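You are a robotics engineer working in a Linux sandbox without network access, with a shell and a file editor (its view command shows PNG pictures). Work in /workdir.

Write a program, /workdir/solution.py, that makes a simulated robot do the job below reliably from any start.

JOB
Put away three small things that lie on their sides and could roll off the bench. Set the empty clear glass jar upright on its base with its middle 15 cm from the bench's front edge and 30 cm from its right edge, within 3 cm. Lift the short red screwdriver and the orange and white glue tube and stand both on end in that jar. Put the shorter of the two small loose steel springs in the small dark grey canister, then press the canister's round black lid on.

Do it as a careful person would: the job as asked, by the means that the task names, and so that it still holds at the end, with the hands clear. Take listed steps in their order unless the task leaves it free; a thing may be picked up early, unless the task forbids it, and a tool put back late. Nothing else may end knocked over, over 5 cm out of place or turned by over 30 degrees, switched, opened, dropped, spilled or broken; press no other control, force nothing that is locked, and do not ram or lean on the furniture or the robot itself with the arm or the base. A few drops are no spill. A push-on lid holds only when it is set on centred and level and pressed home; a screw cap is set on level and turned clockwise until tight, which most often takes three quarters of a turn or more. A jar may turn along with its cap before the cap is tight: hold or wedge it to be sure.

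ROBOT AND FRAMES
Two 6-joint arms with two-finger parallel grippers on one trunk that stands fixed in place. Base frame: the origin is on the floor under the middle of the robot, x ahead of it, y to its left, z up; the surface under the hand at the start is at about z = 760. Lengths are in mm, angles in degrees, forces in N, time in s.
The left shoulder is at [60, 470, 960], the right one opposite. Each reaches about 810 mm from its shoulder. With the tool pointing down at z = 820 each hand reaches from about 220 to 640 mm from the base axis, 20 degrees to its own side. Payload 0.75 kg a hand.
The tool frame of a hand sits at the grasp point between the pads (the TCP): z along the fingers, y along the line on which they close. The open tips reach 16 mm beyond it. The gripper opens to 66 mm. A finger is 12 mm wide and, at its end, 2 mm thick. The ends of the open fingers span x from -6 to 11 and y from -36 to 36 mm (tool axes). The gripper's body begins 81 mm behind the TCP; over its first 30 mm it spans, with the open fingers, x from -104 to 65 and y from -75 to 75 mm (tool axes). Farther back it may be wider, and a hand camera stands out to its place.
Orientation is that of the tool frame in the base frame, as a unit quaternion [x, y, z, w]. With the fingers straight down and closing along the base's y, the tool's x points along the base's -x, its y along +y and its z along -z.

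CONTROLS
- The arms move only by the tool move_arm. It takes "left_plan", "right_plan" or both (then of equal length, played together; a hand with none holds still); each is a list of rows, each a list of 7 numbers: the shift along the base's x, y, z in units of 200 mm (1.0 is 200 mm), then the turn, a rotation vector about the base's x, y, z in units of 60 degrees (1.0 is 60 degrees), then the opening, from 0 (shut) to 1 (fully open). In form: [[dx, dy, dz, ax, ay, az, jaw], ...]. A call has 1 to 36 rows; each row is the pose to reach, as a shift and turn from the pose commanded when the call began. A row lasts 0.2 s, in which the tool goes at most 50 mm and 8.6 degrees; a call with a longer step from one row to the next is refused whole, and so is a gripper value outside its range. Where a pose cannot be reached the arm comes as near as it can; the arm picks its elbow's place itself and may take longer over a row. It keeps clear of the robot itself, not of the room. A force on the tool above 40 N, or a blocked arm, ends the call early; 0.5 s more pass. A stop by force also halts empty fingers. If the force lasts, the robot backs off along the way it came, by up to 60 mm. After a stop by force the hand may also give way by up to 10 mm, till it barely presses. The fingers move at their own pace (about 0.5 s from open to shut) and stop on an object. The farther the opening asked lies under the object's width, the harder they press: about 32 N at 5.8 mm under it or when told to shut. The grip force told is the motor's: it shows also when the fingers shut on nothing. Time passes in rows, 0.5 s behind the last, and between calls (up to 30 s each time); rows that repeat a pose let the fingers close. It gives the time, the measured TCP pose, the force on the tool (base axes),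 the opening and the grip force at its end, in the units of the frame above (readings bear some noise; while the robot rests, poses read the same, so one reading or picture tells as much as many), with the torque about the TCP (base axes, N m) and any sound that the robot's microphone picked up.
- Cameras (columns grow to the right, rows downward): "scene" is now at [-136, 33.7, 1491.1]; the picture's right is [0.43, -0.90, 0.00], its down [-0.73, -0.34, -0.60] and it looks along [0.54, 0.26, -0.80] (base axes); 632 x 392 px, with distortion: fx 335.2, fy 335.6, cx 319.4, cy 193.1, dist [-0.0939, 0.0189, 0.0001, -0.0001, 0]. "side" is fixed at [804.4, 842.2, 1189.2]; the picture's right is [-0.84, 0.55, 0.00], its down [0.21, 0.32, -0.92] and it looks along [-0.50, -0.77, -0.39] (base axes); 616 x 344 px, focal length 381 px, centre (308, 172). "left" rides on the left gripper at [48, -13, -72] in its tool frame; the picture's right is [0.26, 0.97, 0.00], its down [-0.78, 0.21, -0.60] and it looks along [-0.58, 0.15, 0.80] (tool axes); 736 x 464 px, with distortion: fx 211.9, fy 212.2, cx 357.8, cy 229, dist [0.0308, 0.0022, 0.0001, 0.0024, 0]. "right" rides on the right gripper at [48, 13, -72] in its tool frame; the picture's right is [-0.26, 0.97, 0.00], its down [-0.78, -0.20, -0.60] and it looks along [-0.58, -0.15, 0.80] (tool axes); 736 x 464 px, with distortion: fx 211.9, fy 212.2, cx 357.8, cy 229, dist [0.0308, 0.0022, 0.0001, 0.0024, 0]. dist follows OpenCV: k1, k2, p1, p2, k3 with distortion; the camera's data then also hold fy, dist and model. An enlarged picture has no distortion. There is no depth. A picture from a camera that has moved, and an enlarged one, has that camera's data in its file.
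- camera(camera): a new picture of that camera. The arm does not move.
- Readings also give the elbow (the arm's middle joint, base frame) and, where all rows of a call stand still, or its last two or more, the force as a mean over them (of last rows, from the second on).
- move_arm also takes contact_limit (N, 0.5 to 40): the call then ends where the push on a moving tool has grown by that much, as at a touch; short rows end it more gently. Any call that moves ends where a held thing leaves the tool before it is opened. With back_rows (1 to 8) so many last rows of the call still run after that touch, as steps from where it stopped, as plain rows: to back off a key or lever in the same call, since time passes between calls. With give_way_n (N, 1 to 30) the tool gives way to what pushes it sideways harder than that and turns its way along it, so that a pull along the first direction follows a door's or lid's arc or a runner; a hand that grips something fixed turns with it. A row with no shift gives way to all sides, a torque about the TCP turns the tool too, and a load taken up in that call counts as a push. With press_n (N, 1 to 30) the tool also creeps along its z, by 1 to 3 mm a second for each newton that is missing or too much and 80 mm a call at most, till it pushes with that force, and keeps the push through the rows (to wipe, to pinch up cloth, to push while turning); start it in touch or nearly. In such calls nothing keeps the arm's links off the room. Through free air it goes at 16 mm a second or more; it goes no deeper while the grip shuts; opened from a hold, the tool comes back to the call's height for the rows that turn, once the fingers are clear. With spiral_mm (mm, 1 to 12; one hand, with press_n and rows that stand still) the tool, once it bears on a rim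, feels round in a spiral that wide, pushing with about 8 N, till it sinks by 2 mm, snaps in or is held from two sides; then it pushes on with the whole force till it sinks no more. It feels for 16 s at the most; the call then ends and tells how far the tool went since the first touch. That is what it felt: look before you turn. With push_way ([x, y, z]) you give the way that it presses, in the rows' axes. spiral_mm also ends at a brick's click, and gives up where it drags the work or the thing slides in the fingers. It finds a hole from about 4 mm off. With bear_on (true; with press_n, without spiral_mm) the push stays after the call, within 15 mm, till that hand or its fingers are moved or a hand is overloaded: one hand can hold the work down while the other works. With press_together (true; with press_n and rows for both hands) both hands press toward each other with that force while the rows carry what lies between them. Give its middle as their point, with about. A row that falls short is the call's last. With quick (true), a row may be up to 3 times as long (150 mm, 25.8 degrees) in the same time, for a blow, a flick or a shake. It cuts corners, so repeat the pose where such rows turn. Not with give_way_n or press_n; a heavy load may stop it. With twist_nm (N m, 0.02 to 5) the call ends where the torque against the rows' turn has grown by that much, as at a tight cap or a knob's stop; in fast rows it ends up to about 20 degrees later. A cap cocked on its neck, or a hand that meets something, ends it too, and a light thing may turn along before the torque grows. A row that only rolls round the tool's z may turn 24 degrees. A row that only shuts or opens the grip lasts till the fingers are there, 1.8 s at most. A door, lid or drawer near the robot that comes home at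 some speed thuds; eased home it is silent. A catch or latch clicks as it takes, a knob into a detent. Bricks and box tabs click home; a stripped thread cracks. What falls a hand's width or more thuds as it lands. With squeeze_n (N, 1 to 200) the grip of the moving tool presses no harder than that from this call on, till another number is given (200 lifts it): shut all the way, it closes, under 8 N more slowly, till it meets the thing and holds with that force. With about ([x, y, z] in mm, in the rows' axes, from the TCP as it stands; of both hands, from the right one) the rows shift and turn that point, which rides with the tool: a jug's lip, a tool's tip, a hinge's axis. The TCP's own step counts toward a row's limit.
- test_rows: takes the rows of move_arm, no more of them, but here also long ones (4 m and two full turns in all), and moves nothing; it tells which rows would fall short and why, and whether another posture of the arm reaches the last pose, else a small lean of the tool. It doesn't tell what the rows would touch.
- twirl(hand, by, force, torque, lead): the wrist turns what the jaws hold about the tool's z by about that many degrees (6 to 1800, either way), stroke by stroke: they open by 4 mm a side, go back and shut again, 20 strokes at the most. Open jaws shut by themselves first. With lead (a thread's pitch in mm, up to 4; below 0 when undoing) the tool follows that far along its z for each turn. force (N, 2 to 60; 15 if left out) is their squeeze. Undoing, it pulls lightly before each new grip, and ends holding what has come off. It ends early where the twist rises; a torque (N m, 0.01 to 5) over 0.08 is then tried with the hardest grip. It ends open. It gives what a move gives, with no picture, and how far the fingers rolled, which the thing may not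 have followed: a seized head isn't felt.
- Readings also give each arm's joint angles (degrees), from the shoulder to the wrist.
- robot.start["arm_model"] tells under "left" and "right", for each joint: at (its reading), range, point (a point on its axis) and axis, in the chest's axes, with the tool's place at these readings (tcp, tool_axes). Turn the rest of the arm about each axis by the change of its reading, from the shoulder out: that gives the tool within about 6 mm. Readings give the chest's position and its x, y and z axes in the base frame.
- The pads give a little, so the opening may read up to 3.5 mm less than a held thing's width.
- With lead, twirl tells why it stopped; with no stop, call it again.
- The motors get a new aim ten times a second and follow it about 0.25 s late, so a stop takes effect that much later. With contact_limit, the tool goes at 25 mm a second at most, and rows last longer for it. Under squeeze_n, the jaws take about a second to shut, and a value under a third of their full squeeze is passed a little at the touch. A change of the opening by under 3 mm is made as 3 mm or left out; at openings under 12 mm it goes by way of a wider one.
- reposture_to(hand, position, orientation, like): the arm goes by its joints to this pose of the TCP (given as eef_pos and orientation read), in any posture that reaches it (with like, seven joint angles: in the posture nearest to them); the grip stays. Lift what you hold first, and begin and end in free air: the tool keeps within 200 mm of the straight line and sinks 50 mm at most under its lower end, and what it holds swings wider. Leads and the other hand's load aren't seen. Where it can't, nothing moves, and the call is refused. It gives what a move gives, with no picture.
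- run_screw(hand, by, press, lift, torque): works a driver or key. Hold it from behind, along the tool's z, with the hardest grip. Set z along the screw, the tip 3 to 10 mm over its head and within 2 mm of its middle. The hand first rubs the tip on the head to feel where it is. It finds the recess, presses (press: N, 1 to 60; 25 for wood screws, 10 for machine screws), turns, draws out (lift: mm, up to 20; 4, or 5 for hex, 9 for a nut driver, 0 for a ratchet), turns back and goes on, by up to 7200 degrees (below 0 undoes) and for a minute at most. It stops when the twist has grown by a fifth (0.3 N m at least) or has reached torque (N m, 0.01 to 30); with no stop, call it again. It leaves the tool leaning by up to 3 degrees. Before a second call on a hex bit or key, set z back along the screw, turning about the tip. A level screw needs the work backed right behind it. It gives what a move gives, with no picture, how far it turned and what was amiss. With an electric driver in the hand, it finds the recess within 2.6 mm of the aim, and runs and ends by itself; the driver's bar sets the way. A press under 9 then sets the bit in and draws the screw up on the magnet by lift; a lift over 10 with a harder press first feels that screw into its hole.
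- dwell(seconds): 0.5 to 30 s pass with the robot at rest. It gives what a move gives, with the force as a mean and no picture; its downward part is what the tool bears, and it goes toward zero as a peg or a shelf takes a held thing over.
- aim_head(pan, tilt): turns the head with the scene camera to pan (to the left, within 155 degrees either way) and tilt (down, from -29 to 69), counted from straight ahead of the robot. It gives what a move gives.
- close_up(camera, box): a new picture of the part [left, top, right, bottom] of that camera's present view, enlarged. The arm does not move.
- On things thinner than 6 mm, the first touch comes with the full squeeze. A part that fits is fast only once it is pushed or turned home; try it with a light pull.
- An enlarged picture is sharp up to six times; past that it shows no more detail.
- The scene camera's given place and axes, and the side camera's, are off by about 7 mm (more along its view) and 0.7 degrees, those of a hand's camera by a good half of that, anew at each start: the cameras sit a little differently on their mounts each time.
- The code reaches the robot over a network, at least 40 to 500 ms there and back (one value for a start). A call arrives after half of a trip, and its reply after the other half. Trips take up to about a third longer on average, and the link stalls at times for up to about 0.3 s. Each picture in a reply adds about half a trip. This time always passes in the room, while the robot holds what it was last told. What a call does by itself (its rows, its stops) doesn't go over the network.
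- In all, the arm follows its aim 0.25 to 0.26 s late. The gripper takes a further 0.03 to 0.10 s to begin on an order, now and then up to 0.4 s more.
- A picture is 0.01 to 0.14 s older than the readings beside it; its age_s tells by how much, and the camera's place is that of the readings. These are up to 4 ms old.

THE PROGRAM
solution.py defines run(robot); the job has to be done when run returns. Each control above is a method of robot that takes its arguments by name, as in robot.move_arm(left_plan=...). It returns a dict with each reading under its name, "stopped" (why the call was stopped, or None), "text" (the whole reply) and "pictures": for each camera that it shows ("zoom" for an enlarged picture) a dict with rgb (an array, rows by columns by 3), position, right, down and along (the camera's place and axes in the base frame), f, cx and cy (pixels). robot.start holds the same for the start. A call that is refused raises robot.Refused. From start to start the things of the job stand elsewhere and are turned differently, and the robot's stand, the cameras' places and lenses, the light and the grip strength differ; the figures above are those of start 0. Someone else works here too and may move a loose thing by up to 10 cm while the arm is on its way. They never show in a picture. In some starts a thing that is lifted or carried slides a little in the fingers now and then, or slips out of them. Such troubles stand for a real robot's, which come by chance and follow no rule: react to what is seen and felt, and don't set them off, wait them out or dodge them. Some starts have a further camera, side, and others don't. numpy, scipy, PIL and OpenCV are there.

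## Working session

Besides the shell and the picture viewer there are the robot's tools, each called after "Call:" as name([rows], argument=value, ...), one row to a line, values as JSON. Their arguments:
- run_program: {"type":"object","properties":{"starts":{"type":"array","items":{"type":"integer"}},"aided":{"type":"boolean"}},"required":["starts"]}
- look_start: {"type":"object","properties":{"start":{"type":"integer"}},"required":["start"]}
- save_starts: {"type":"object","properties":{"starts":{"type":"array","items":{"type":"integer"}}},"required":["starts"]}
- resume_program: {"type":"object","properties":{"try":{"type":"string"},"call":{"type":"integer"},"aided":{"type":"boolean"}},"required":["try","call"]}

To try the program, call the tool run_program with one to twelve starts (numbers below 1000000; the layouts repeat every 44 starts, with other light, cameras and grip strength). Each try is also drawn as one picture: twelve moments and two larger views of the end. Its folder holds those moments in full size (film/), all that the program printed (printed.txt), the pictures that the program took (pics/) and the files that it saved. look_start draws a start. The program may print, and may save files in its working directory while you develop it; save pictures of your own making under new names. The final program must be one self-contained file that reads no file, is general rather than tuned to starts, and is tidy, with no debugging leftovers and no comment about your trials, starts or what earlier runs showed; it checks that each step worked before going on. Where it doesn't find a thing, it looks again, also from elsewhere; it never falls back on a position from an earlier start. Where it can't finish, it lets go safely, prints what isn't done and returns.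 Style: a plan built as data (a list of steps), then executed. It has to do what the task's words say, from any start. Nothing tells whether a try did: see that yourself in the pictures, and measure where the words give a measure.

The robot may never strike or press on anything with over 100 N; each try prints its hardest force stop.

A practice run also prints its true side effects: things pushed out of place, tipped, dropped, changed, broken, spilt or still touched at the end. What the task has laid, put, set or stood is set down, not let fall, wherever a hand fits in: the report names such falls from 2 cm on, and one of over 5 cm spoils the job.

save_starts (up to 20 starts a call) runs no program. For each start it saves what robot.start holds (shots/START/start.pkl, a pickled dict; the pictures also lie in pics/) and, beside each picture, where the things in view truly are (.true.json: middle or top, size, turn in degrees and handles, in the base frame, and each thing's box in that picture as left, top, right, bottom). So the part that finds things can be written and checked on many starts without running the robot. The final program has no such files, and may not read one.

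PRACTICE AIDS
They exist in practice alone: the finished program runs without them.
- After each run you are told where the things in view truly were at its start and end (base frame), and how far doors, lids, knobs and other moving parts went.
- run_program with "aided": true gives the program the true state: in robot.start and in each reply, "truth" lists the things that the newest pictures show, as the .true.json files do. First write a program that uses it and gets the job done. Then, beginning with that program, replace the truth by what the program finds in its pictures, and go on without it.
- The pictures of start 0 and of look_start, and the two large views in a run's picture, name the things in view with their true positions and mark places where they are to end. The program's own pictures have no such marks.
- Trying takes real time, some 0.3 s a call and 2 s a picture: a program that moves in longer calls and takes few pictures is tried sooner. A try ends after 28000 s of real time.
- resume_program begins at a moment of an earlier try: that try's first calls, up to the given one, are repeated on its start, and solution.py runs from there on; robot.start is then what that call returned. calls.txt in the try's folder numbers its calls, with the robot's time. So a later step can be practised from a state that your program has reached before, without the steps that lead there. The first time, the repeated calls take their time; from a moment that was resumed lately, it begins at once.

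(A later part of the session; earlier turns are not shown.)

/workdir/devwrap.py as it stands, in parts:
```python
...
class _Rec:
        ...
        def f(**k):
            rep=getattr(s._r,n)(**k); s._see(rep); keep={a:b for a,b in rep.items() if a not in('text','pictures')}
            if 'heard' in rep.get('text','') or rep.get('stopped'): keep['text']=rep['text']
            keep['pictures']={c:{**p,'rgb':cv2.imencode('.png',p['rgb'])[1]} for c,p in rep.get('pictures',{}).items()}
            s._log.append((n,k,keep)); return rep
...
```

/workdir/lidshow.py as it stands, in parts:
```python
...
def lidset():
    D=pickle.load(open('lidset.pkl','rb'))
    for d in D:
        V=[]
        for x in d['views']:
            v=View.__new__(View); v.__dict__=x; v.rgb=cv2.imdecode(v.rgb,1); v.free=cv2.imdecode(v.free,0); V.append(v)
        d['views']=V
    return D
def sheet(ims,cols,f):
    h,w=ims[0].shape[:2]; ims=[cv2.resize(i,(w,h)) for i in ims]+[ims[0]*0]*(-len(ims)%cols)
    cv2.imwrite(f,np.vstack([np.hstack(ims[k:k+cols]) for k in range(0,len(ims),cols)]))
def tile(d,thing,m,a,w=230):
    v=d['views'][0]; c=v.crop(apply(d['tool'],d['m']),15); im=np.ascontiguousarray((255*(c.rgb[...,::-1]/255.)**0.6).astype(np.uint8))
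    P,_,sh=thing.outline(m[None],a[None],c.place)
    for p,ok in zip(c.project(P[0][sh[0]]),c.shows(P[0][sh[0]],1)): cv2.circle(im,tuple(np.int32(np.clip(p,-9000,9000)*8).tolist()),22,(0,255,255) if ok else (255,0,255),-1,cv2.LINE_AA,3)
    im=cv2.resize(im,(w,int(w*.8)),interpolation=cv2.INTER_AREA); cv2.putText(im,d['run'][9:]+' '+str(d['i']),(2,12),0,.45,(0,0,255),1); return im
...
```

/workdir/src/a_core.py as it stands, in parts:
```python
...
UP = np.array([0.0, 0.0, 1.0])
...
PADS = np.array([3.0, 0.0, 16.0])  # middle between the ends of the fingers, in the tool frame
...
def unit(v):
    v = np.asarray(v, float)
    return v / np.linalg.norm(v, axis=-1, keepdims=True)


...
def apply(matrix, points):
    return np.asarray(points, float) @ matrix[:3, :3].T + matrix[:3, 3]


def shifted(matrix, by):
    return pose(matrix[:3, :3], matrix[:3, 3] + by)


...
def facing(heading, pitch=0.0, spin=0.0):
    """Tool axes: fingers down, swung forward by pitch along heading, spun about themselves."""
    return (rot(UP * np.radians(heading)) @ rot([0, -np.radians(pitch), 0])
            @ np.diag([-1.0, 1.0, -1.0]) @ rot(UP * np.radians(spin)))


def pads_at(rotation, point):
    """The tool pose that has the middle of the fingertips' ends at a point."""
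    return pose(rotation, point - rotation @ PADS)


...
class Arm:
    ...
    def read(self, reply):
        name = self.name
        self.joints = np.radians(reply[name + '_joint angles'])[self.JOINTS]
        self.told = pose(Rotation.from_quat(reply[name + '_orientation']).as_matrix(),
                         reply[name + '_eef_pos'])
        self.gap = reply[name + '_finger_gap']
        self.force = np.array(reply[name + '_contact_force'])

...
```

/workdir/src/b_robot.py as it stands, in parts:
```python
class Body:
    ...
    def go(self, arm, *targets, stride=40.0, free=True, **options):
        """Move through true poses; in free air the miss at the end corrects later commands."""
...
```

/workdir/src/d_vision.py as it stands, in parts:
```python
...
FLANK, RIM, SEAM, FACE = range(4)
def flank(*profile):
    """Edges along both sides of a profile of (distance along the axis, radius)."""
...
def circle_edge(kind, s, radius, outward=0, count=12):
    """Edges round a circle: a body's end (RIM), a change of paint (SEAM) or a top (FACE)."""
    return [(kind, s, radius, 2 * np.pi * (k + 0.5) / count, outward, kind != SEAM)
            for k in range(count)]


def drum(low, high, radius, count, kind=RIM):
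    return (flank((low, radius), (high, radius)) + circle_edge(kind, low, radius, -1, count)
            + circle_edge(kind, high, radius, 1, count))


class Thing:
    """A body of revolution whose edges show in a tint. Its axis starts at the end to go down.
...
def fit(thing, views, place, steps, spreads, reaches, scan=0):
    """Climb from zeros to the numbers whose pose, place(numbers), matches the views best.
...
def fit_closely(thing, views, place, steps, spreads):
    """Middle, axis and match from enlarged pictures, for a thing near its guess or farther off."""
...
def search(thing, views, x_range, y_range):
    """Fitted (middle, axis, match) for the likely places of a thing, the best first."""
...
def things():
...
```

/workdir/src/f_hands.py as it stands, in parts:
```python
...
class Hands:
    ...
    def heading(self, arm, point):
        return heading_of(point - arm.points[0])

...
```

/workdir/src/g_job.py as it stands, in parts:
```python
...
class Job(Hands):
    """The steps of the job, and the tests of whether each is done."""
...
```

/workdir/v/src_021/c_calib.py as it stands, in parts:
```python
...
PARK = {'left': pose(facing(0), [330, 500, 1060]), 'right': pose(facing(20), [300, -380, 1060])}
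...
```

View /workdir/v/a.png

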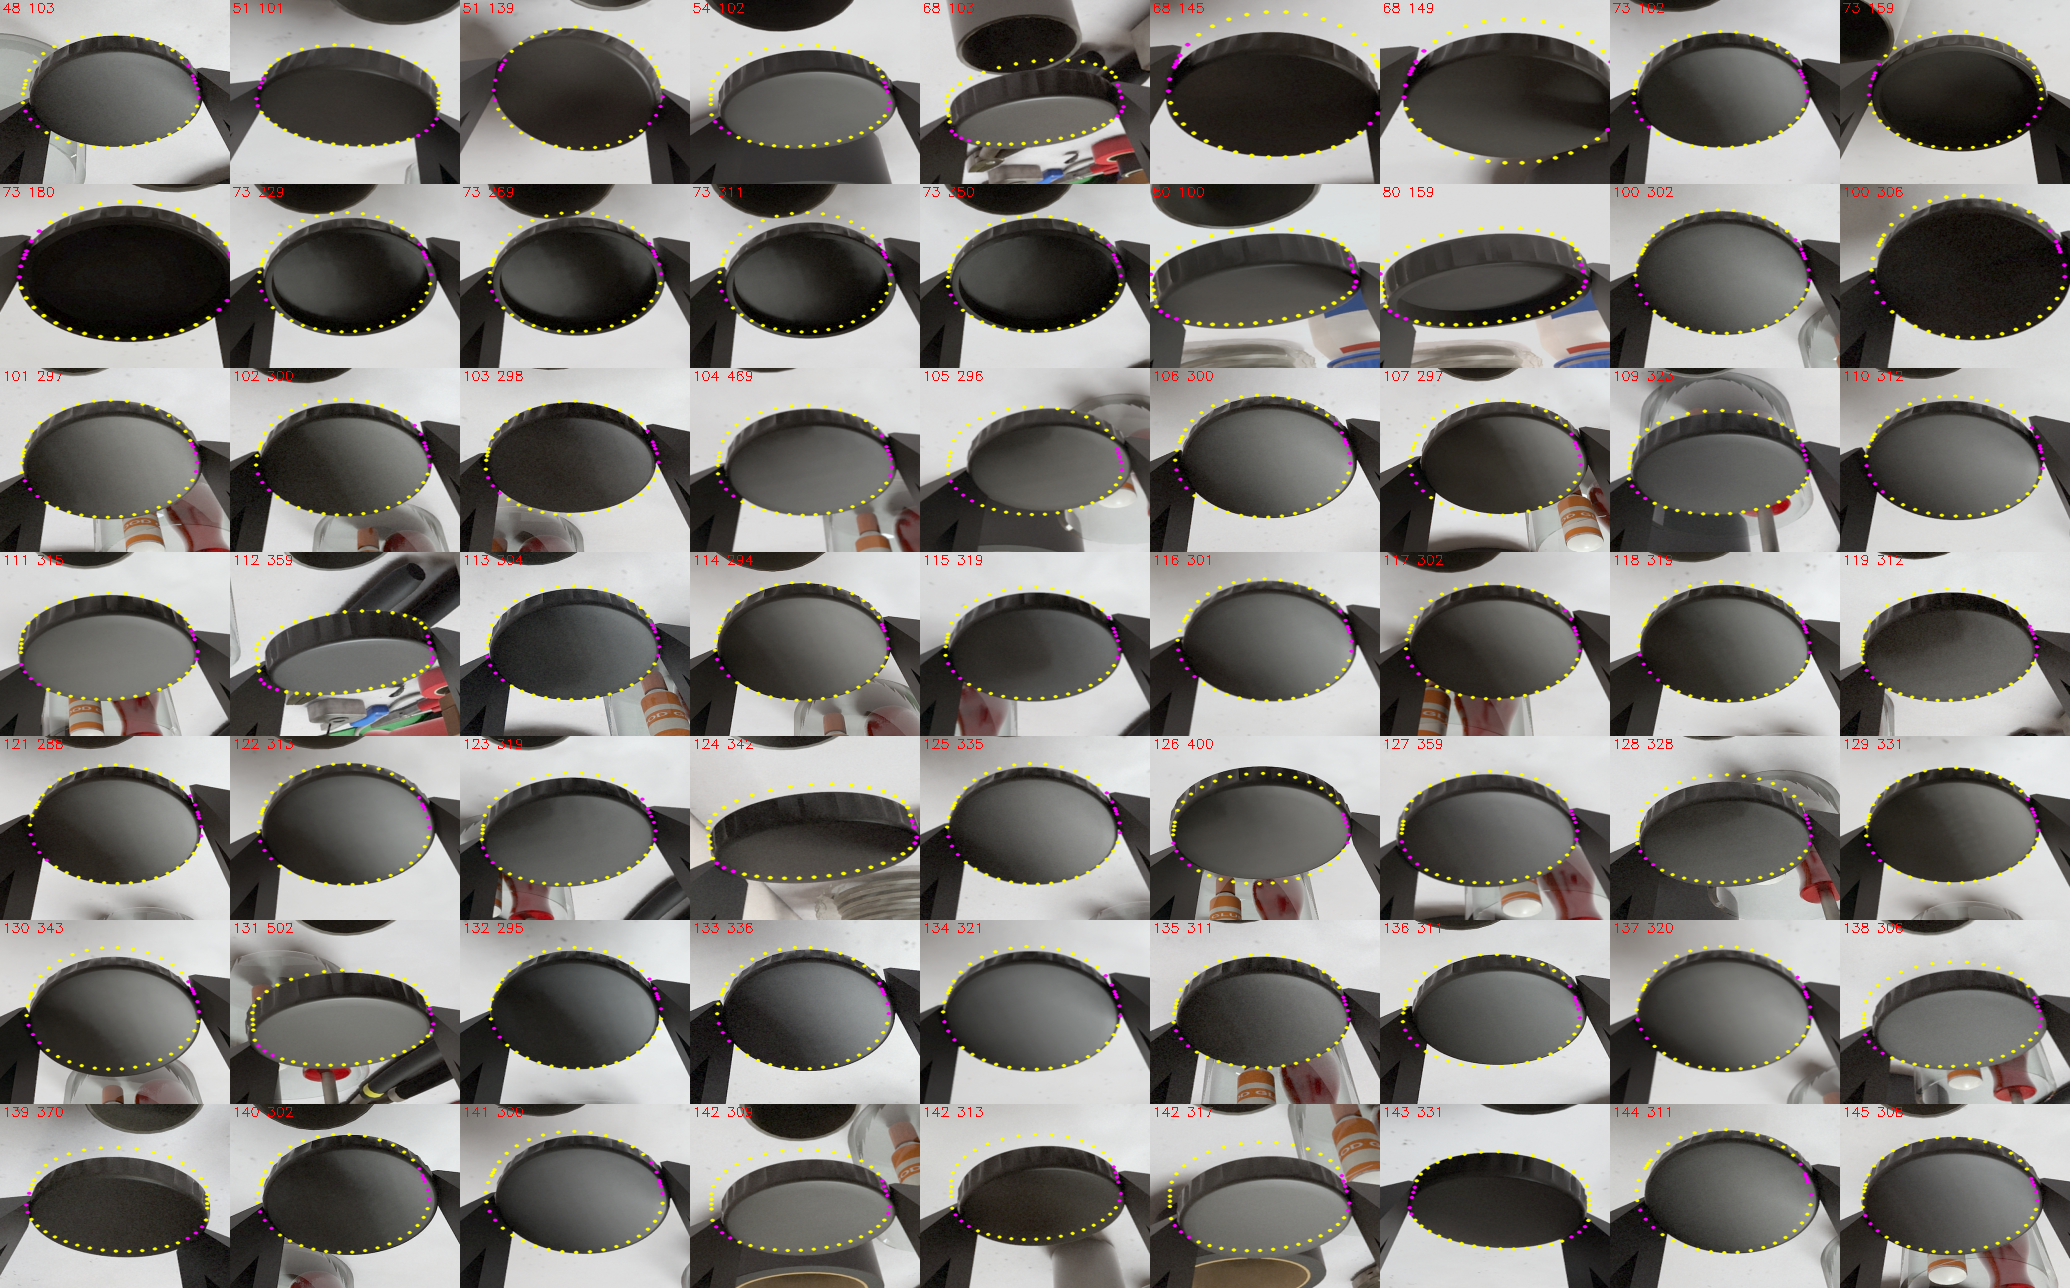

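```bash
cd /workdir; export OMP_NUM_THREADS=1; cat > lidfit.py <<'E'
from lidshow import *
D=[d for d in lidset() if d['fresh'] and d['run'][:3]>='022']
def place_for(d,thing,deg=0):
    m,a,tool=d['m'],d['a'],d['tool']
    pivot=m+a*(a@(PADS-m)); ways=np.array([np.cross([0,1,0],a),[0,1,0],a])
    def place(n):
        n=np.c_[n,np.zeros((len(n),4-n.shape[1]))]
        turns=Rotation.from_rotvec((n[:,3:]+np.radians(deg))*[0,1,0])
        return apply(tool,pivot+turns.apply(m-pivot+n[:,:3]@ways)),turns.apply(a)@tool[:3,:3].T
    return place
def mk(r0,r1,z0,z1):
    return Thing('lid',darkness,[(0,17.7),(7,17.7)],flank((z0,r0),(z1,r0))+circle_edge(RIM,z0,r0,-1,36)+circle_edge(RIM,z1,r1,1,36),levels=(5,))
if __name__=='__main__':
  for p in [(17.3,17.3,0,6.7),(17.3,17,0,6.7),(17.3,16.7,0,6.7),(17,17,0,6.7),(17,16.7,0,6.7),(17.6,17,0,6.7),(17.3,17,0,6.2),(17.3,17,0.5,6.7),(17.3,17,1,6.7),(17.3,17,0,7.2),(17.3,17.3,0,6)]:
    t=mk(*p); R=[]
    for d in D:
        n,s=fit(t,d['views'][:1],place_for(d,t),np.array([.7,.5]),np.array([9,9]),(1.5,.8,.45,.25)); R.append([*n,s])
    R=np.array(R); print(p,np.median(R,0).round(3).tolist(),R[:,2].mean().round(3))
E
time python3 lidfit.py
```

```text
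(17.3, 17.3, 0, 6.7) [0.791, 0.375, 0.595] 0.536
(17.3, 17, 0, 6.7) [0.98, 0.15, 0.578] 0.512
(17.3, 16.7, 0, 6.7) [1.106, 0.275, 0.482] 0.455
(17, 17, 0, 6.7) [0.735, 0.25, 0.523] 0.488
(17, 16.7, 0, 6.7) [0.924, 0.33, 0.447] 0.429
(17.6, 17, 0, 6.7) [1.211, 0.25, 0.576] 0.519
(17.3, 17, 0, 6.2) [1.155, 0.275, 0.491] 0.479
(17.3, 17, 0.5, 6.7) [0.735, 0.19, 0.567] 0.504
(17.3, 17, 1, 6.7) [0.672, 0.4, 0.521] 0.488
(17.3, 17, 0, 7.2) [0.721, 0.315, 0.584] 0.528
(17.3, 17.3, 0, 6) [1.029, 0.365, 0.561] 0.511
real	0m14.840s
user	0m14.681s
sys	0m0.120s
```

```bash
cd /workdir; export OMP_NUM_THREADS=1; cat > lidfit2.py <<'E'
from lidfit import *
for p in [(17.6,17.3,0,6.7),(17.6,17.6,0,6.7),(17.3,17.6,0,6.7),(17.3,17.3,0,7.2),(17.3,17.3,0.5,6.7),(17.3,17.3,0.5,7.2),(17.5,17.4,0.5,6.7),(17.5,17.4,0.3,7),(17.7,17.4,0.6,7),(17.7,17.7,0.6,6.4)]:
    t=mk(*p); R=[]
    for d in D:
        n,s=fit(t,d['views'][:1],place_for(d,t),np.array([.7,.5]),np.array([9,9]),(1.5,.8,.45,.25)); R.append([*n,s])
    R=np.array(R); print(p,np.median(R,0).round(3).tolist(),R[:,2].mean().round(3))
t=mk(17.3,17.3,0,6.7); ims=[]
for d in D[:54]:
    pl=place_for(d,t); n,s=fit(t,d['views'][:1],pl,np.array([.7,.5]),np.array([9,9]),(1.5,.8,.45,.25)); m,a=(x[0] for x in pl(n[None]))
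    im=tile(d,t,m,a,340); cv2.putText(im,f'{s:.2f} {n}',(120,12),0,.45,(0,0,255),1); ims.append(im)
sheet(ims[:30],6,'v/a.png')
E
time python3 lidfit2.py
```

```text
(17.6, 17.3, 0, 6.7) [1.12, 0.3, 0.581] 0.525
(17.6, 17.6, 0, 6.7) [0.994, 0.325, 0.498] 0.496
(17.3, 17.6, 0, 6.7) [0.707, 0.445, 0.551] 0.521
(17.3, 17.3, 0, 7.2) [0.588, 0.4, 0.545] 0.511
(17.3, 17.3, 0.5, 6.7) [0.595, 0.36, 0.603] 0.534
(17.3, 17.3, 0.5, 7.2) [0.511, 0.41, 0.566] 0.525
(17.5, 17.4, 0.5, 6.7) [0.805, 0.31, 0.594] 0.534
(17.5, 17.4, 0.3, 7) [0.735, 0.4, 0.547] 0.512
(17.7, 17.4, 0.6, 7) [0.805, 0.425, 0.543] 0.501
(17.7, 17.7, 0.6, 6.4) [0.931, 0.385, 0.545] 0.51
real	0m15.264s
user	0m15.103s
sys	0m0.144s
```

View /workdir/v/a.png

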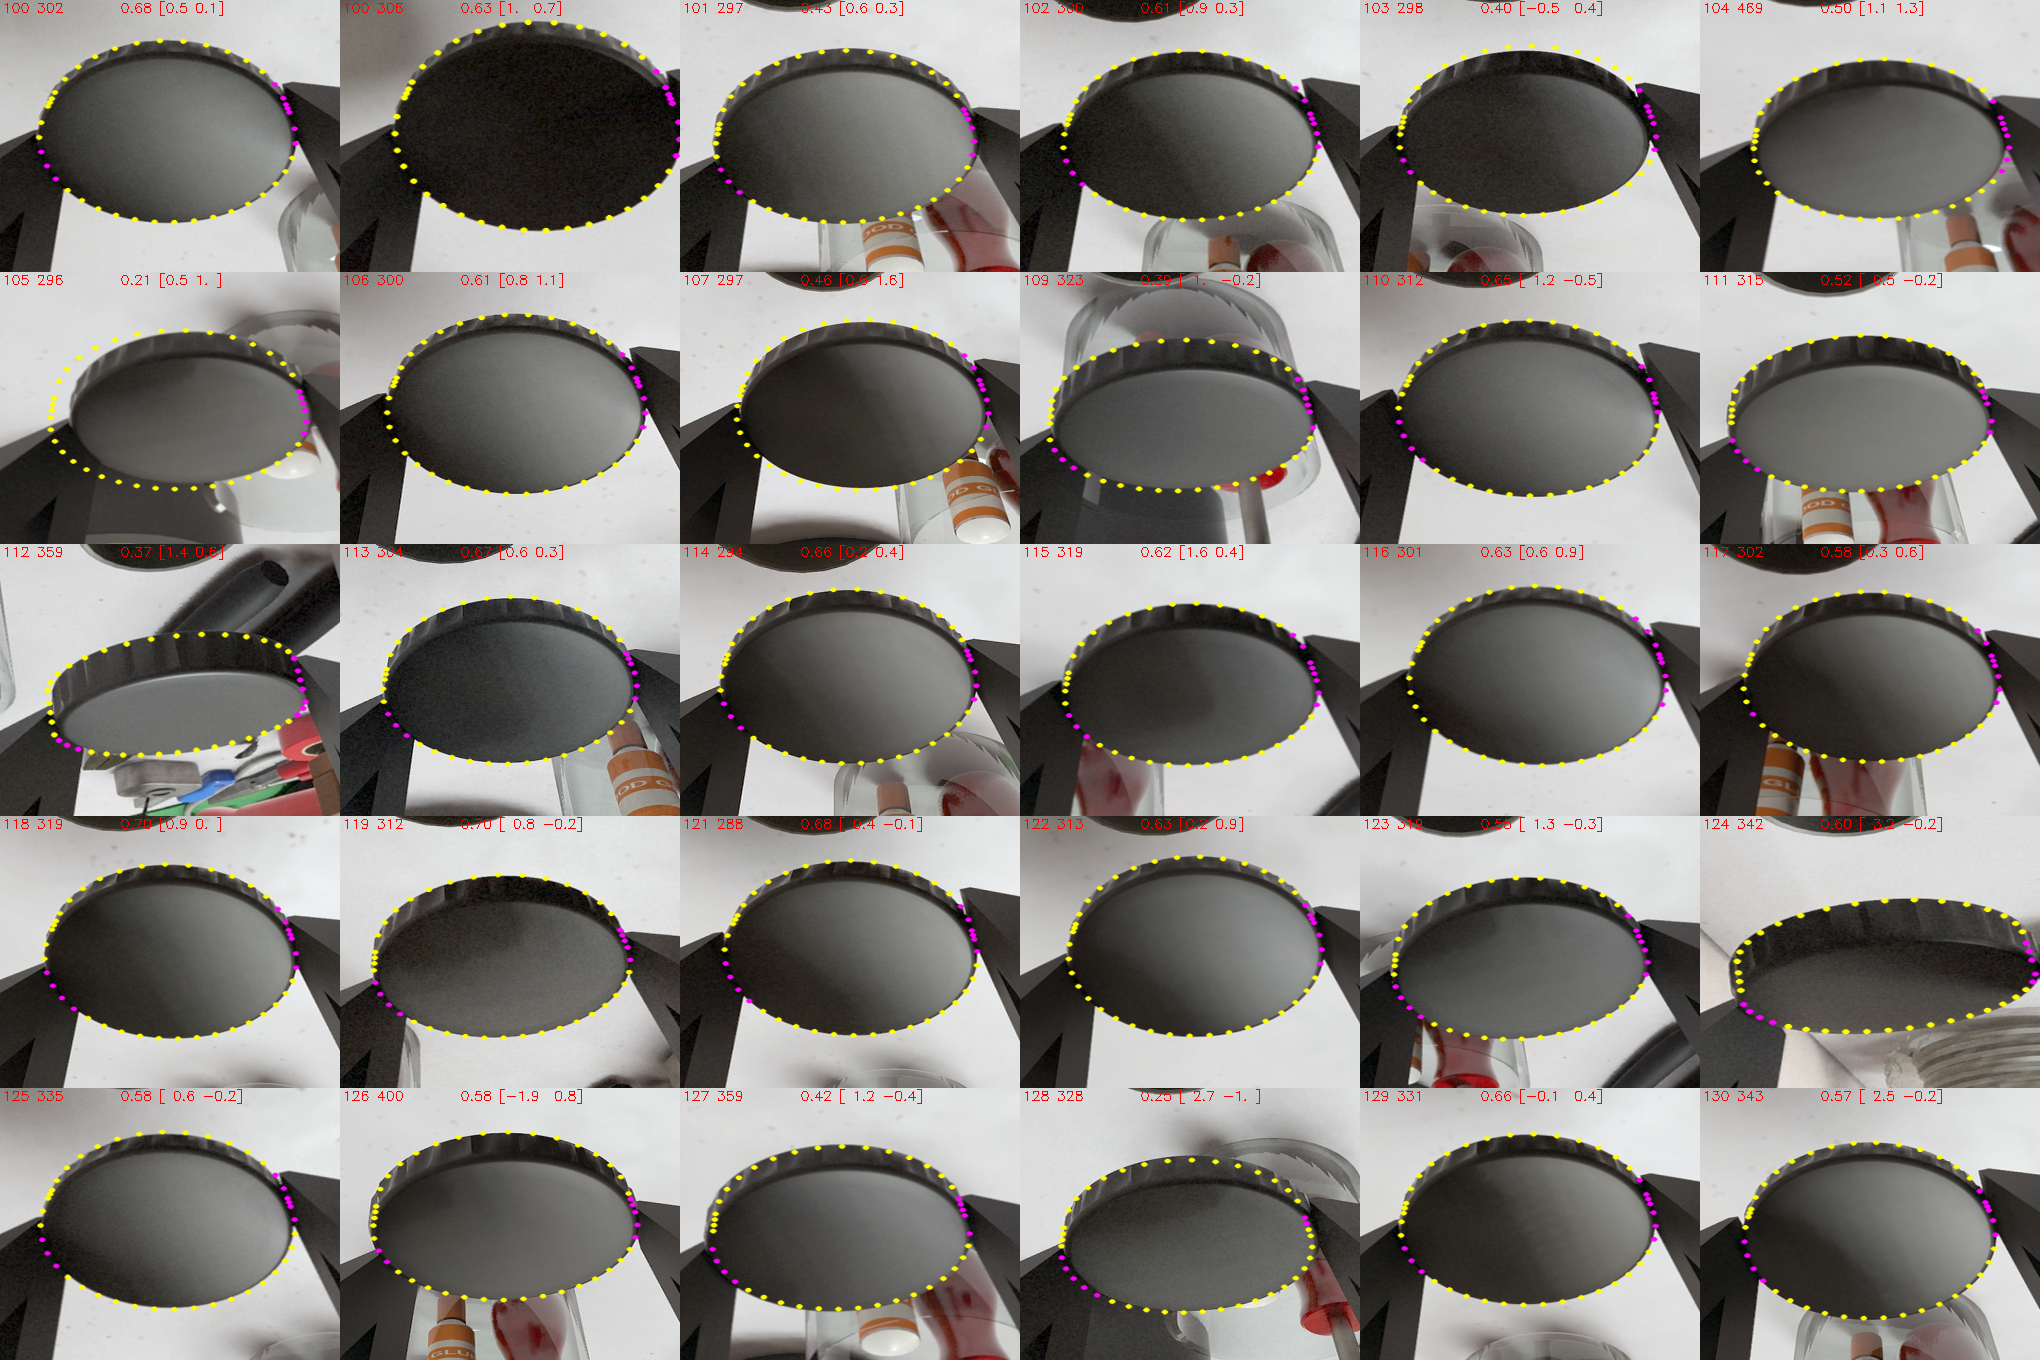

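```bash
cd /workdir; export OMP_NUM_THREADS=1; cat > lidfit3.py <<'E'
from lidfit import *
import lidfit,off
class Free(Thing):
    w=1.0
    def worth(s,c):
        v=c/(np.abs(c)+0.4); return np.maximum(v,-s.w*v)
def mk2(w,inner=False):
    e=drum(0.3,6.7,17.3,36)
    t=(Free if w is not None else Thing)('lid',darkness,[(0,17.7),(7,17.7)],e,levels=(5,)); t.w=w; return t
def ev(name,f,show=False):
    E=[];ims=[]
    for d in D:
        m,a,s,t=f(d); h=-unit(d['tool'][:3,0]*[1,1,0]); e=m-d['true']
        tilt=np.degrees(np.arccos(a[2])); E.append([e@h,e@np.cross(UP,h),e[2],abs(tilt-d['tilt']),s])
        if show: im=tile(d,t,m,a,220); cv2.putText(im,f'{s:.2f} {np.array(E[-1][:2])}',(75,12),0,.4,(0,0,255),1); ims.append(im)
    E=np.array(E); r=np.hypot(E[:,0],E[:,1])
    print(name,'mean',E.mean(0).round(2).tolist(),'sd',E.std(0).round(2).tolist(),'worst',[(D[k]['run'][9:],round(float(r[k]),1)) for k in np.argsort(-r)[:6]],'tilts>4:',(E[:,3]>4).sum())
    if show: sheet(ims,9,'v/a.png')
    return E
def two(t,nv=2,sp=1.5):
    return lambda d:(*fit_closely(t,d['views'][:nv],place_for(d,t),np.array([.7,.5]),np.array([sp,sp])),t)
def four(t,sp=(1.5,1.5,.15,.01),nv=2):
    return lambda d:(*fit_closely(t,d['views'][:nv],place_for(d,t),np.array([.7,.5,1,2.5/7]),np.array(sp)),t)
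if __name__=='__main__':
    lid=things()['lid']
    ev('prior',lambda d:(apply(d['tool'],d['m']),d['tool'][:3,:3]@d['a'],0,lid))
    ev('now',four(lid)); ev('two',two(lid)); ev('two hand',two(lid,1))
    for w in (0,0.5,1): ev(f'two free {w}',two(mk2(w)),w==1)
E
time python3 lidfit3.py
```

```text
prior mean [-1.71, -0.62, -0.34, 0.37, 0.0] sd [1.16, 0.88, 0.66, 0.32, 0.0] worst [('105', 4.3), ('142', 4.2), ('112', 4.2), ('142', 4.0), ('142', 3.7), ('130', 3.6)] tilts>4: 0
now mean [-0.93, -0.29, 0.04, 1.31, 0.58] sd [1.01, 0.73, 1.06, 3.28, 0.13] worst [('105', 2.9), ('112', 2.5), ('140', 2.5), ('130', 2.4), ('101', 2.4), ('137', 2.4)] tilts>4: 4
two mean [-0.72, -0.25, -0.36, 0.37, 0.56] sd [0.89, 0.69, 0.69, 0.32, 0.14] worst [('105', 2.9), ('112', 2.5), ('132', 2.4), ('128', 2.4), ('125', 2.0), ('100', 1.9)] tilts>4: 0
two hand mean [-0.65, -0.23, -0.36, 0.37, 0.57] sd [0.92, 0.65, 0.69, 0.32, 0.13] worst [('105', 2.9), ('128', 2.4), ('112', 2.3), ('125', 2.3), ('143', 2.2), ('132', 2.2)] tilts>4: 0
two free 0 mean [-0.84, -0.17, -0.36, 0.37, 0.6] sd [0.8, 0.65, 0.68, 0.32, 0.1] worst [('112', 2.8), ('132', 2.4), ('125', 2.2), ('105', 2.1), ('103', 2.0), ('100', 2.0)] tilts>4: 0
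two free 0.5 mean [-0.88, -0.16, -0.36, 0.37, 0.63] sd [0.86, 0.69, 0.68, 0.32, 0.07] worst [('105', 3.4), ('112', 3.0), ('132', 2.4), ('125', 2.2), ('142', 2.1), ('100', 2.0)] tilts>4: 0
two free 1 mean [-0.88, -0.19, -0.36, 0.37, 0.65] sd [0.89, 0.71, 0.69, 0.32, 0.05] worst [('105', 3.4), ('112', 2.9), ('132', 2.4), ('142', 2.2), ('125', 2.2), ('102', 2.1)] tilts>4: 0
real	0m34.461s
user	0m34.313s
sys	0m0.116s
```

```bash
cd /workdir; cat > lidstat.py <<'E'
import glob,re,sys,numpy as np
np.set_printoptions(precision=1,suppress=True,linewidth=200)
R=[]
for f in sorted(sum([glob.glob(f'runs/{r}_start*/notes.txt') for r in sys.argv[1:]],[])):
    L=open(f).read().splitlines(); first=True
    for j,l in enumerate(L):
        m=re.search(r"reach the canister cost .*\('(\w+)', 'h(-?\d+) p(-?\d+)",l)
        if m: arm,h,p=m.group(1),float(m.group(2)),m.group(3)
        if ' before [' in l and first:
            first=False; a=np.radians(h); F=np.array([[np.cos(a),np.sin(a)],[-np.sin(a),np.cos(a)]])
            rel=lambda l:(lambda v:F@(np.array(eval(v[-2]))-eval(v[-1]))[:2])(re.findall(r'\[[-\d., ]*,[-\d., ]*\]',l))
            vec=lambda l:np.array(re.search(r'\[([-\d. ]*)\]',l).group(1).split(),float)
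            d=vec(L[j+1]); pushes=[]
            for x in L[j+2:]:
                if ' push ' not in x: break
                pushes.append(x)
            tl=re.findall(r'tilt (\d+)',pushes[0])[0]
            print(f[5:17],arm[0],f'h{h:.0f} p{p}',L[j-1].split()[-2:],'before',rel(l),'down',F@d[:2],d[2],'push',rel(pushes[0]),F@vec(pushes[0])[:2],'tilt',tl,pushes[-1].split()[2:4])
            R.append([*rel(l),*(F@d[:2]),*rel(pushes[0])])
print(np.mean(R,0).round(2).tolist(),np.std(R,0).round(2).tolist())
E
python3 lidstat.py 022 023 024 025
```

```text
022_start100 r h1 p-2 ['3', '0.7'] before [0. 2.] down [-0.7 -1.5] -4.1 push [-0. -1.] [-0.9 -2. ] tilt 2 ['12', 'snap']
022_start101 r h50 p11 ['3', '0.4'] before [ 1.4 -0.1] down [ 1.3 -0.1] 0.1 push [0. 0.] [ 1.1 -0.2] tilt 1 ['8', 'snap']
022_start102 r h51 p5 ['3', '0.4'] before [ 1.4 -0.1] down [1.5 0.8] 0.7 push [ 0.6 -0.8] [ 0.5 -0.3] tilt 6 ['12', 'snap']
022_start103 r h56 p5 ['4', '0.8'] before [ 1.9 -1.1] down [0.9 0.3] 0.5 push [-1.4  0.3] [-0.2 -0.3] tilt 3 ['12', 'snap']
022_start104 r h63 p15 ['8', '1.6'] before [ 1.4 -2.7] down [ 0.9 -1.1] -0.1 push [ 0.9 -1.8] [ 1.  -0.3] tilt 1 ['20', 'snap']
022_start105 r h61 p15 ['4', '0.7'] before [1.7 1. ] down [ 0.8 -0. ] 1.3 push [0. 0.] [-0.4 -0. ] tilt 1 ['8', 'snap']
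022_start106 r h48 p-9 ['4', '0.7'] before [ 1.4 -0.1] down [0.4 0.2] -1.1 push [0.7 0.7] [-0.4  0. ] tilt 5 ['12', 'snap']
022_start107 r h60 p5 ['1', '0.3'] before [ 1.4 -0.4] down [1.3 0. ] -0.4 push [-0.9 -0.5] [0.5 0.1] tilt 1 ['12', 'snap']
022_start109 r h50 p14 ['3', '0.6'] before [0. 0.] down [ 0.1 -0.4] -0.9 push [0. 0.] [-0.7 -1.1] tilt 2 ['12', 'snap']
022_start110 r h47 p-0 ['7', '1.1'] before [0. 0.] down [0.  0.7] -2.4 push [0. 0.] [0.1 0.5] tilt 0 ['8', 'snap']
022_start111 r h55 p21 ['2', '0.6'] before [0. 0.] down [2.7 0.5] 0.0 push [0. 0.] [ 1.1 -0.1] tilt 4 ['12', 'snap']
023_start112 r h64 p40 ['3', '0.3'] before [0.9 0.4] down [-1.   0.2] -2.7 push [-0.4  0.9] [-2.   0.2] tilt 1 ['8', 'snap']
023_start113 r h60 p10 ['1', '0.5'] before [0. 0.] down [-1.6 -0.2] -2.6 push [0. 0.] [-1.5 -0.3] tilt 0 ['12', 'snap']
023_start114 r h50 p6 ['2', '0.5'] before [0.8 0.6] down [ 0.6 -0.1] -0.6 push [0. 0.] [-0.7 -0.4] tilt 0 ['8', 'snap']
023_start115 r h55 p10 ['8', '0.9'] before [ 1.4 -0.2] down [-1.2 -0.9] -2.4 push [0. 0.] [-1.4 -0.8] tilt 0 ['12', 'snap']
023_start116 r h49 p-0 ['7', '0.2'] before [0.8 0.7] down [0.2 0.5] -0.6 push [ 0.7 -0.8] [-1.1 -0.1] tilt 1 ['8', 'snap']
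023_start117 r h50 p5 ['8', '2.1'] before [-0.8 -0.6] down [1.3 0.7] 0.1 push [-0.8 -0.6] [0.7 0.6] tilt 0 ['16', 'snap']
023_start118 r h53 p5 ['5', '0.8'] before [ 0.6 -0.8] down [-1.4 -1.2] -2.1 push [0. 0.] [-1.9 -1.5] tilt 0 ['16', 'snap']
023_start119 r h57 p15 ['8', '4.1'] before [-2.5 -1.6] down [ 1.3 -0.1] -2.1 push [0. 0.] [1.8 0.3] tilt 0 ['20', 'snap']
023_start121 r h53 p-0 ['3', '0.7'] before [0.8 0.6] down [-0.5 -0.1] -2.7 push [-0.8 -0.6] [-1.6 -0.3] tilt 0 ['16', 'snap']
023_start122 r h57 p0 ['6', '0.9'] before [ 1.4 -0.3] down [ 0.2 -0.3] -1.2 push [0.8 0.5] [ 1.4 -0.2] tilt 0 ['12', 'snap']
023_start123 r h54 p15 ['3', '0.4'] before [-0.2 -1.4] down [0.5 0.2] -1.0 push [0. 0.] [-0.7 -0. ] tilt 1 ['12', 'snap']
024_start124 r h5 p36 ['4', '0.8'] before [-0.9  1.1] down [0.5 0.5] -0.6 push [0. 0.] [-0.8 -1.3] tilt 1 ['8', 'snap']
024_start125 r h50 p0 ['5', '0.9'] before [0.8 0.6] down [-1.  -0.8] -2.8 push [0. 0.] [-1.3 -0.3] tilt 0 ['8', 'snap']
024_start126 r h55 p15 ['7', '0.7'] before [-0.8 -0.6] down [0.8 0.1] 0.3 push [ 0.6 -0.8] [-0.7 -0.2] tilt 2 ['8', 'snap']
024_start127 r h50 p10 ['5', '0.9'] before [ 2.1 -0.9] down [ 1.4 -0.1] 2.7 push [ 3.5 -1. ] [1.3 0.5] tilt 6 ['16', 'snap']
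024_start128 r h62 p16 ['4', '0.7'] before [0. 0.] down [ 1.4 -0.1] 0.5 push [ 0.5 -0.9] [ 1.4 -0.1] tilt 2 ['12', 'snap']
024_start129 r h55 p5 ['5', '1.0'] before [2.2 0.3] down [1.1 0. ] -0.0 push [2.2 0.3] [ 0.8 -0.1] tilt 5 ['16', 'snap']
024_start130 r h53 p-0 ['3', '0.7'] before [2.2 0.4] down [ 1.1 -0. ] 1.6 push [3.6 0.2] [ 1.3 -0.1] tilt 7 ['24', 'snap']
024_start131 r h67 p31 ['8', '0.4'] before [ 1.3 -0.5] down [-0.4 -0.7] -2.2 push [0. 0.] [-0.9 -0.9] tilt 1 ['12', 'snap']
024_start132 r h54 p1 ['2', '0.5'] before [2.2 0.4] down [0. 0.] -0.5 push [2.2 0.4] [-0.  -0.6] tilt 2 ['12', 'snap']
024_start133 r h52 p-10 ['8', '0.6'] before [-0.6  0.8] down [-0.5  0.1] -1.4 push [ 1.4 -0.2] [-0.4 -0.4] tilt 6 ['16', 'snap']
024_start134 r h44 p0 ['2', '0.4'] before [2.1 0.7] down [0.9 0.4] -0.7 push [0. 0.] [ 0.2 -0.1] tilt 3 ['12', 'snap']
024_start135 r h51 p10 ['5', '0.6'] before [ 0.6 -0.8] down [ 0.5 -0.1] -0.6 push [0. 0.] [-1.  -0.3] tilt 0 ['8', 'snap']
025_start136 r h50 p10 ['4', '0.8'] before [2.2 0.5] down [-0.3  0. ] -2.5 push [0. 0.] [-1.4 -0.3] tilt 0 ['8', 'snap']
025_start137 r h49 p0 ['8', '2.6'] before [3.6 0.5] down [1.4 0.8] 1.2 push [4.3 1.1] [1.6 0.5] tilt 6 ['24', 'None']
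025_start138 r h64 p20 ['4', '0.8'] before [ 0.4 -0.9] down [ 2.1 -0.4] 0.1 push [-0.9 -0.4] [0.3 0. ] tilt 1 ['12', 'snap']
025_start139 l h-69 p26 ['3', '0.3'] before [0.4 0.9] down [1.7 0.3] -0.6 push [0. 0.] [-0.2 -0.2] tilt 2 ['16', 'snap']
025_start140 r h55 p5 ['3', '0.7'] before [ 1.4 -0.2] down [ 1.5 -0. ] 1.7 push [2.2 0.3] [ 1.3 -0.6] tilt 6 ['16', 'snap']
025_start141 r h46 p0 ['5', '0.5'] before [0. 0.] down [0.9 0.9] -0.2 push [ 2.8 -0. ] [0.9 0.8] tilt 4 ['12', 'snap']
025_start142 r h59 p28 ['6', '0.8'] before [6.7 0.5] down [ 1.9 -0. ] 3.6 push [8.1 0.2] [ 1.6 -0.1] tilt 15 ['24', 'None']
025_start143 l h-62 p25 ['2', '0.5'] before [0.5 0.9] down [2.  0.3] -0.6 push [-0.5 -0.9] [-0.5 -0.4] tilt 0 ['12', 'snap']
025_start144 r h47 p0 ['2', '0.6'] before [0.7 0.7] down [-1.4 -0.3] -2.9 push [-0.7  0.7] [-0.9 -0.3] tilt 0 ['12', 'snap']
025_start145 r h50 p10 ['4', '0.8'] before [ 0.6 -0.8] down [2.1 0.1] 2.7 push [ 1.4 -0.1] [1.9 0.1] tilt 5 ['16', 'snap']
025_start146 r h51 p5 ['4', '0.5'] before [0. 0.] down [-1.1 -0.2] -2.1 push [-0.8 -0.6] [-1.2 -0.7] tilt 0 ['12', 'snap']
025_start147 r h56 p5 ['7', '1.0'] before [0. 0.] down [ 1.4 -0. ] 0.5 push [0. 0.] [0.2 0. ] tilt 1 ['12', 'snap']
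[0.9, -0.01, 0.56, -0.03, 0.64, -0.12] [1.37, 0.81, 1.06, 0.51, 1.66, 0.54]
```

```bash
cd /workdir; cat lg.py; python3 lg.py 025_start137 right 320 334 'canister lid' canister | cut -c1-220; n=$(grep ' before ' runs/023_start119/notes.txt | cut -d' ' -f1); python3 lg.py 023_start119 right $((n-12)) $((n+2)) 'canister lid' canister | cut -c1-220
```

```text
import pickle,sys,numpy as np
np.set_printoptions(precision=1,suppress=True,linewidth=220)
st,log=pickle.load(open(f'/workdir/runs/{sys.argv[1]}/log.pkl','rb')); h=sys.argv[2]; names=sys.argv[5:]
for i in range(int(sys.argv[3]),min(int(sys.argv[4]),len(log))):
    n,k,r=log[i]; tr={t['name']:t for t in r.get('truth') or []}
    s=f'{i} {n[:8]} '+str({a:(len(b) if 'plan' in a else b) for a,b in k.items() if a!='box'})
    if h+'_eef_pos' in r: s+=f" t{r['t']} {r[h+'_eef_pos']} F{r[h+'_contact_force']} gap {r[h+'_finger_gap']} {r[h+'_finger_force']}"
    if r.get('stopped'): s+=' STOP '+r['stopped']
    if 'text' in r: s+=' '+' '.join(l for l in r['text'].split('\n') if 'heard' in l)
    for x in names:
        if x in tr: s+=f" |{x[:8]} {[int(c) for c in tr[x]['centre']]} {tr[x].get('tilt')}"
    print(s)
320 close_up {'camera': 'right'} |canister [311, -4, 836] 0 |canister [284, -32, 784] 0
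321 move_arm {'right_plan': 3} t682.7 [282.5, -13.0, 836.6] F[11.0, 20.7, -3.6] gap 34.6 33.2 |canister [285, -30, 822] 0 |canister [284, -32, 784] 0
322 close_up {'camera': 'right'} |canister [285, -30, 822] 0 |canister [284, -32, 784] 0
323 close_up {'camera': 'scene'} |canister [285, -30, 822] 0 |canister [284, -32, 784] 0
324 move_arm {'right_plan': 2} t685.7 [281.5, -13.1, 827.0] F[-4.3, -10.6, 1.9] gap 34.6 33.2 |canister [284, -30, 813] 1 |canister [284, -32, 784] 0
325 move_arm {'right_plan': 2} t687.0 [281.9, -12.6, 827.4] F[2.9, 6.5, -7.5] gap 34.6 32.8 |canister [285, -29, 813] 0 |canister [284, -32, 784] 0
326 move_arm {'right_plan': 2} t688.3 [282.2, -12.0, 830.4] F[7.1, 18.4, -4.8] gap 34.6 33.2 |canister [285, -29, 816] 0 |canister [284, -32, 784] 0
327 move_arm {'right_plan': 2} t689.6 [283.7, -12.8, 829.9] F[8.2, 20.1, -4.1] gap 34.6 32.3 |canister [286, -29, 816] 0 |canister [284, -32, 784] 0
328 move_arm {'right_plan': 2} t690.9 [282.3, -14.9, 827.6] F[4.6, 8.8, -3.8] gap 34.6 32.8 |canister [285, -32, 814] 0 |canister [284, -32, 784] 0
329 move_arm {'right_plan': 2} t692.2 [282.9, -12.9, 830.1] F[-2.3, -5.1, -7.5] gap 34.6 33.0 |canister [286, -30, 816] 0 |canister [284, -32, 784] 0
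330 move_arm {'right_plan': 2} t693.5 [281.4, -14.7, 827.3] F[7.9, 14.9, -1.1] gap 34.6 32.9 |canister [284, -31, 813] 0 |canister [284, -32, 784] 0
331 move_arm {'right_plan': 2} t694.9 [283.1, -12.3, 830.9] F[-5.7, -13.6, -2.7] gap 34.6 33.2 |canister [286, -29, 817] 0 |canister [284, -32, 784] 0
332 move_arm {'right_plan': 3} t696.3 [282.1, -11.7, 826.1] F[1.6, 1.8, 8.8] gap 34.6 32.8 |canister [285, -28, 812] 0 |canister [283, -32, 784] 0
333 move_arm {'right_plan': 3} t697.9 [282.4, -11.7, 824.8] F[6.5, 11.6, 13.9] gap 34.6 32.5 |canister [286, -28, 811] 6 |canister [284, -32, 784] 1
312 close_up {'camera': 'right'} |canister [249, 77, 837] 0 |canister [230, 53, 784] 0
313 move_arm {'right_plan': 3} t684.2 [233.4, 55.5, 835.6] F[7.0, 20.6, -4.7] gap 34.8 23.3 |canister [231, 52, 822] 0 |canister [230, 53, 784] 0
314 move_arm {'right_plan': 2} t685.5 [233.1, 55.5, 836.1] F[5.5, 17.4, -5.0] gap 34.8 24.2 |canister [230, 52, 823] 0 |canister [230, 53, 784] 0
315 move_arm {'right_plan': 2} t686.8 [233.2, 55.7, 837.1] F[3.5, 13.6, -7.8] gap 34.8 24.2 |canister [230, 52, 824] 0 |canister [230, 53, 784] 0
316 move_arm {'right_plan': 2} t688.0 [234.1, 55.0, 832.4] F[1.7, 3.4, 4.7] gap 34.8 23.9 |canister [231, 52, 819] 0 |canister [230, 53, 784] 0
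317 move_arm {'right_plan': 2} t689.4 [232.5, 54.6, 828.9] F[-1.5, -7.6, 3.8] gap 34.8 24.1 |canister [230, 51, 815] 0 |canister [230, 53, 784] 0
318 move_arm {'right_plan': 2} t690.6 [233.2, 54.3, 829.1] F[0.9, 0.3, -2.5] gap 34.8 24.0 |canister [230, 51, 816] 0 |canister [230, 53, 784] 0
319 move_arm {'right_plan': 2} t692.0 [233.6, 58.5, 833.5] F[1.4, 4.8, -4.5] gap 34.8 24.2 |canister [231, 56, 820] 0 |canister [230, 53, 784] 0
320 move_arm {'right_plan': 2} t693.3 [233.1, 55.1, 828.9] F[6.3, 20.7, -4.0] gap 34.8 24.0 |canister [230, 52, 815] 0 |canister [230, 53, 784] 0
321 move_arm {'right_plan': 2} t694.6 [232.5, 56.1, 831.1] F[-0.6, 1.3, -8.0] gap 34.8 24.0 |canister [230, 53, 817] 0 |canister [230, 53, 784] 0
322 move_arm {'right_plan': 2} t695.9 [234.2, 56.3, 831.7] F[2.0, 10.3, -1.8] gap 34.8 24.3 |canister [231, 53, 818] 0 |canister [230, 53, 784] 0
323 move_arm {'right_plan': 2} t697.2 [232.9, 52.7, 827.4] F[3.0, 10.8, 0.5] gap 34.8 24.0 |canister [230, 50, 814] 0 |canister [230, 53, 784] 0
324 move_arm {'right_plan': 3} t698.7 [233.9, 56.6, 824.1] F[-4.4, -16.5, 2.7] gap 34.8 23.5 |canister [231, 53, 811] 0 |canister [231, 53, 785] 0
325 move_arm {'right_plan': 3} t700.1 [233.8, 57.3, 823.1] F[-1.5, -4.4, 6.7] gap 34.8 23.9 |canister [231, 54, 810] 0 |canister [231, 54, 784] 0
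```

```bash
cd /workdir; cat build.py; cat exp8.py | head -30; cat > exp9.py <<'E'
def run(robot):
    job = Job(robot); body = job.body
    for arm in reversed(job.arms): body.go(arm, PARK[arm.name])
    rng = np.random.default_rng(int(robot.start['left_eef_pos'][0] * 10))
    for arm in job.arms:
        for k in range(4):
            p = np.array([rng.uniform(240, 360), rng.uniform(0, 140) if arm.name == 'left' else rng.uniform(-50, 100), 890])
            target = pads_at(facing(job.heading(arm, p), rng.uniform(0, 25)), p)
            for method in ('old', 'run8', 'run12', 'run12b'):
                body.go(arm, shifted(target, UP * 60 + rng.uniform(-40, 40, 3) * [1, 1, 0]))
                body.go(arm, shifted(target, UP * 12))
                out = []
                for count in range(5):
                    if method == 'old' or count == 0: body.go(arm, target, stride=20)
                    elif method == 'run8': body.go(arm, shifted(target, UP * 8), target, stride=4.5)
                    elif method == 'run12': body.go(arm, shifted(target, UP * 12), target, stride=6.5)
                    else:
                        body.go(arm, shifted(target, UP * 12), free=False, stride=20); body.go(arm, target, stride=20)
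                    out.append(apply(target, PADS) - apply(arm.pose, PADS))
                body.go(arm, shifted(target, -UP * 6), stride=5, free=False)
                out.append(apply(target, PADS) - UP * 6 - apply(arm.pose, PADS))
                print(method, arm.name, np.round(out, 2).tolist())
        body.go(arm, shifted(arm.pose, UP * 100), PARK[arm.name])
E
python3 build.py exp9.py
```

```text
import glob,pickle,sys,re
s=''.join(open(f).read() for f in sorted(glob.glob('/workdir/src/*.py')))
if sys.argv[1:]==['final']:
    s=''.join(l for l in s.splitlines(True) if not l.rstrip().endswith('#dev'))
else:
    s+=''.join(open(f).read() for f in sys.argv[1:])+open('/workdir/devwrap.py').read()+'_CAL={}\n'
open('/workdir/solution.py','w').write(s); compile(s,'s','exec')

def _lid(self):
    lid, canister = self.things['lid'], self.things['canister']
    rng=np.random.default_rng(int(abs(self.body.robot.start['left_eef_pos'][0])*10))
    def state(tag,*a): self.note(tag,*a,'lid',self.true(lid),'can',self.true(canister),self.body.sounds)
    for d in (3.5,2.5,1.5,0,0,0):
        arm=self.pick_lid()
        def choose():
            tools = [arm.load.upright(self.heading(arm, canister.middle) + turn, canister.at(canister.length)) for turn in range(-60, 61, 15)]
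            return self.easiest([(angle_between(tool, arm.pose) / 15, [(arm, tool)], tool) for tool in tools],'reach the canister', 200)
        if arm.pose[2,3]<TABLE+110: self.rise(arm,TABLE+110-arm.pose[2,3])
        tool = self.bring_over(arm, canister, choose)
        way=flat(rng.uniform(0,360))*d; tool=shifted(tool,way)
        self.settle(arm, shifted(tool, UP * 14), 1.5)
        self.settle(arm, shifted(tool, UP * 5), 0.7)
        self.body.zoom(arm.name, canister.at(49), 35)
        state('before',way[:2])
        self.body.sounds=''
        self.touch_down(arm, tool, 3.5)
        state('downed',(lid.middle-canister.middle))
        self.release(arm,14); state('released')
        self.rise(arm,60)
        lid.base=TABLE+47.5; lid.middle[2]=lid.base+3.5; lid.axis=UP
        arm=self.look_from_above(canister,100)
        self.refit(lid,arm)
        self.body.zoom('scene', canister.at(40), 45)
        state('seen',(lid.middle-canister.middle)[:2])
        self.body.jaws(arm,0)
        options=[]
        for pitch,turn in itertools.product(range(0,41,5),(0,-30,30)):
```

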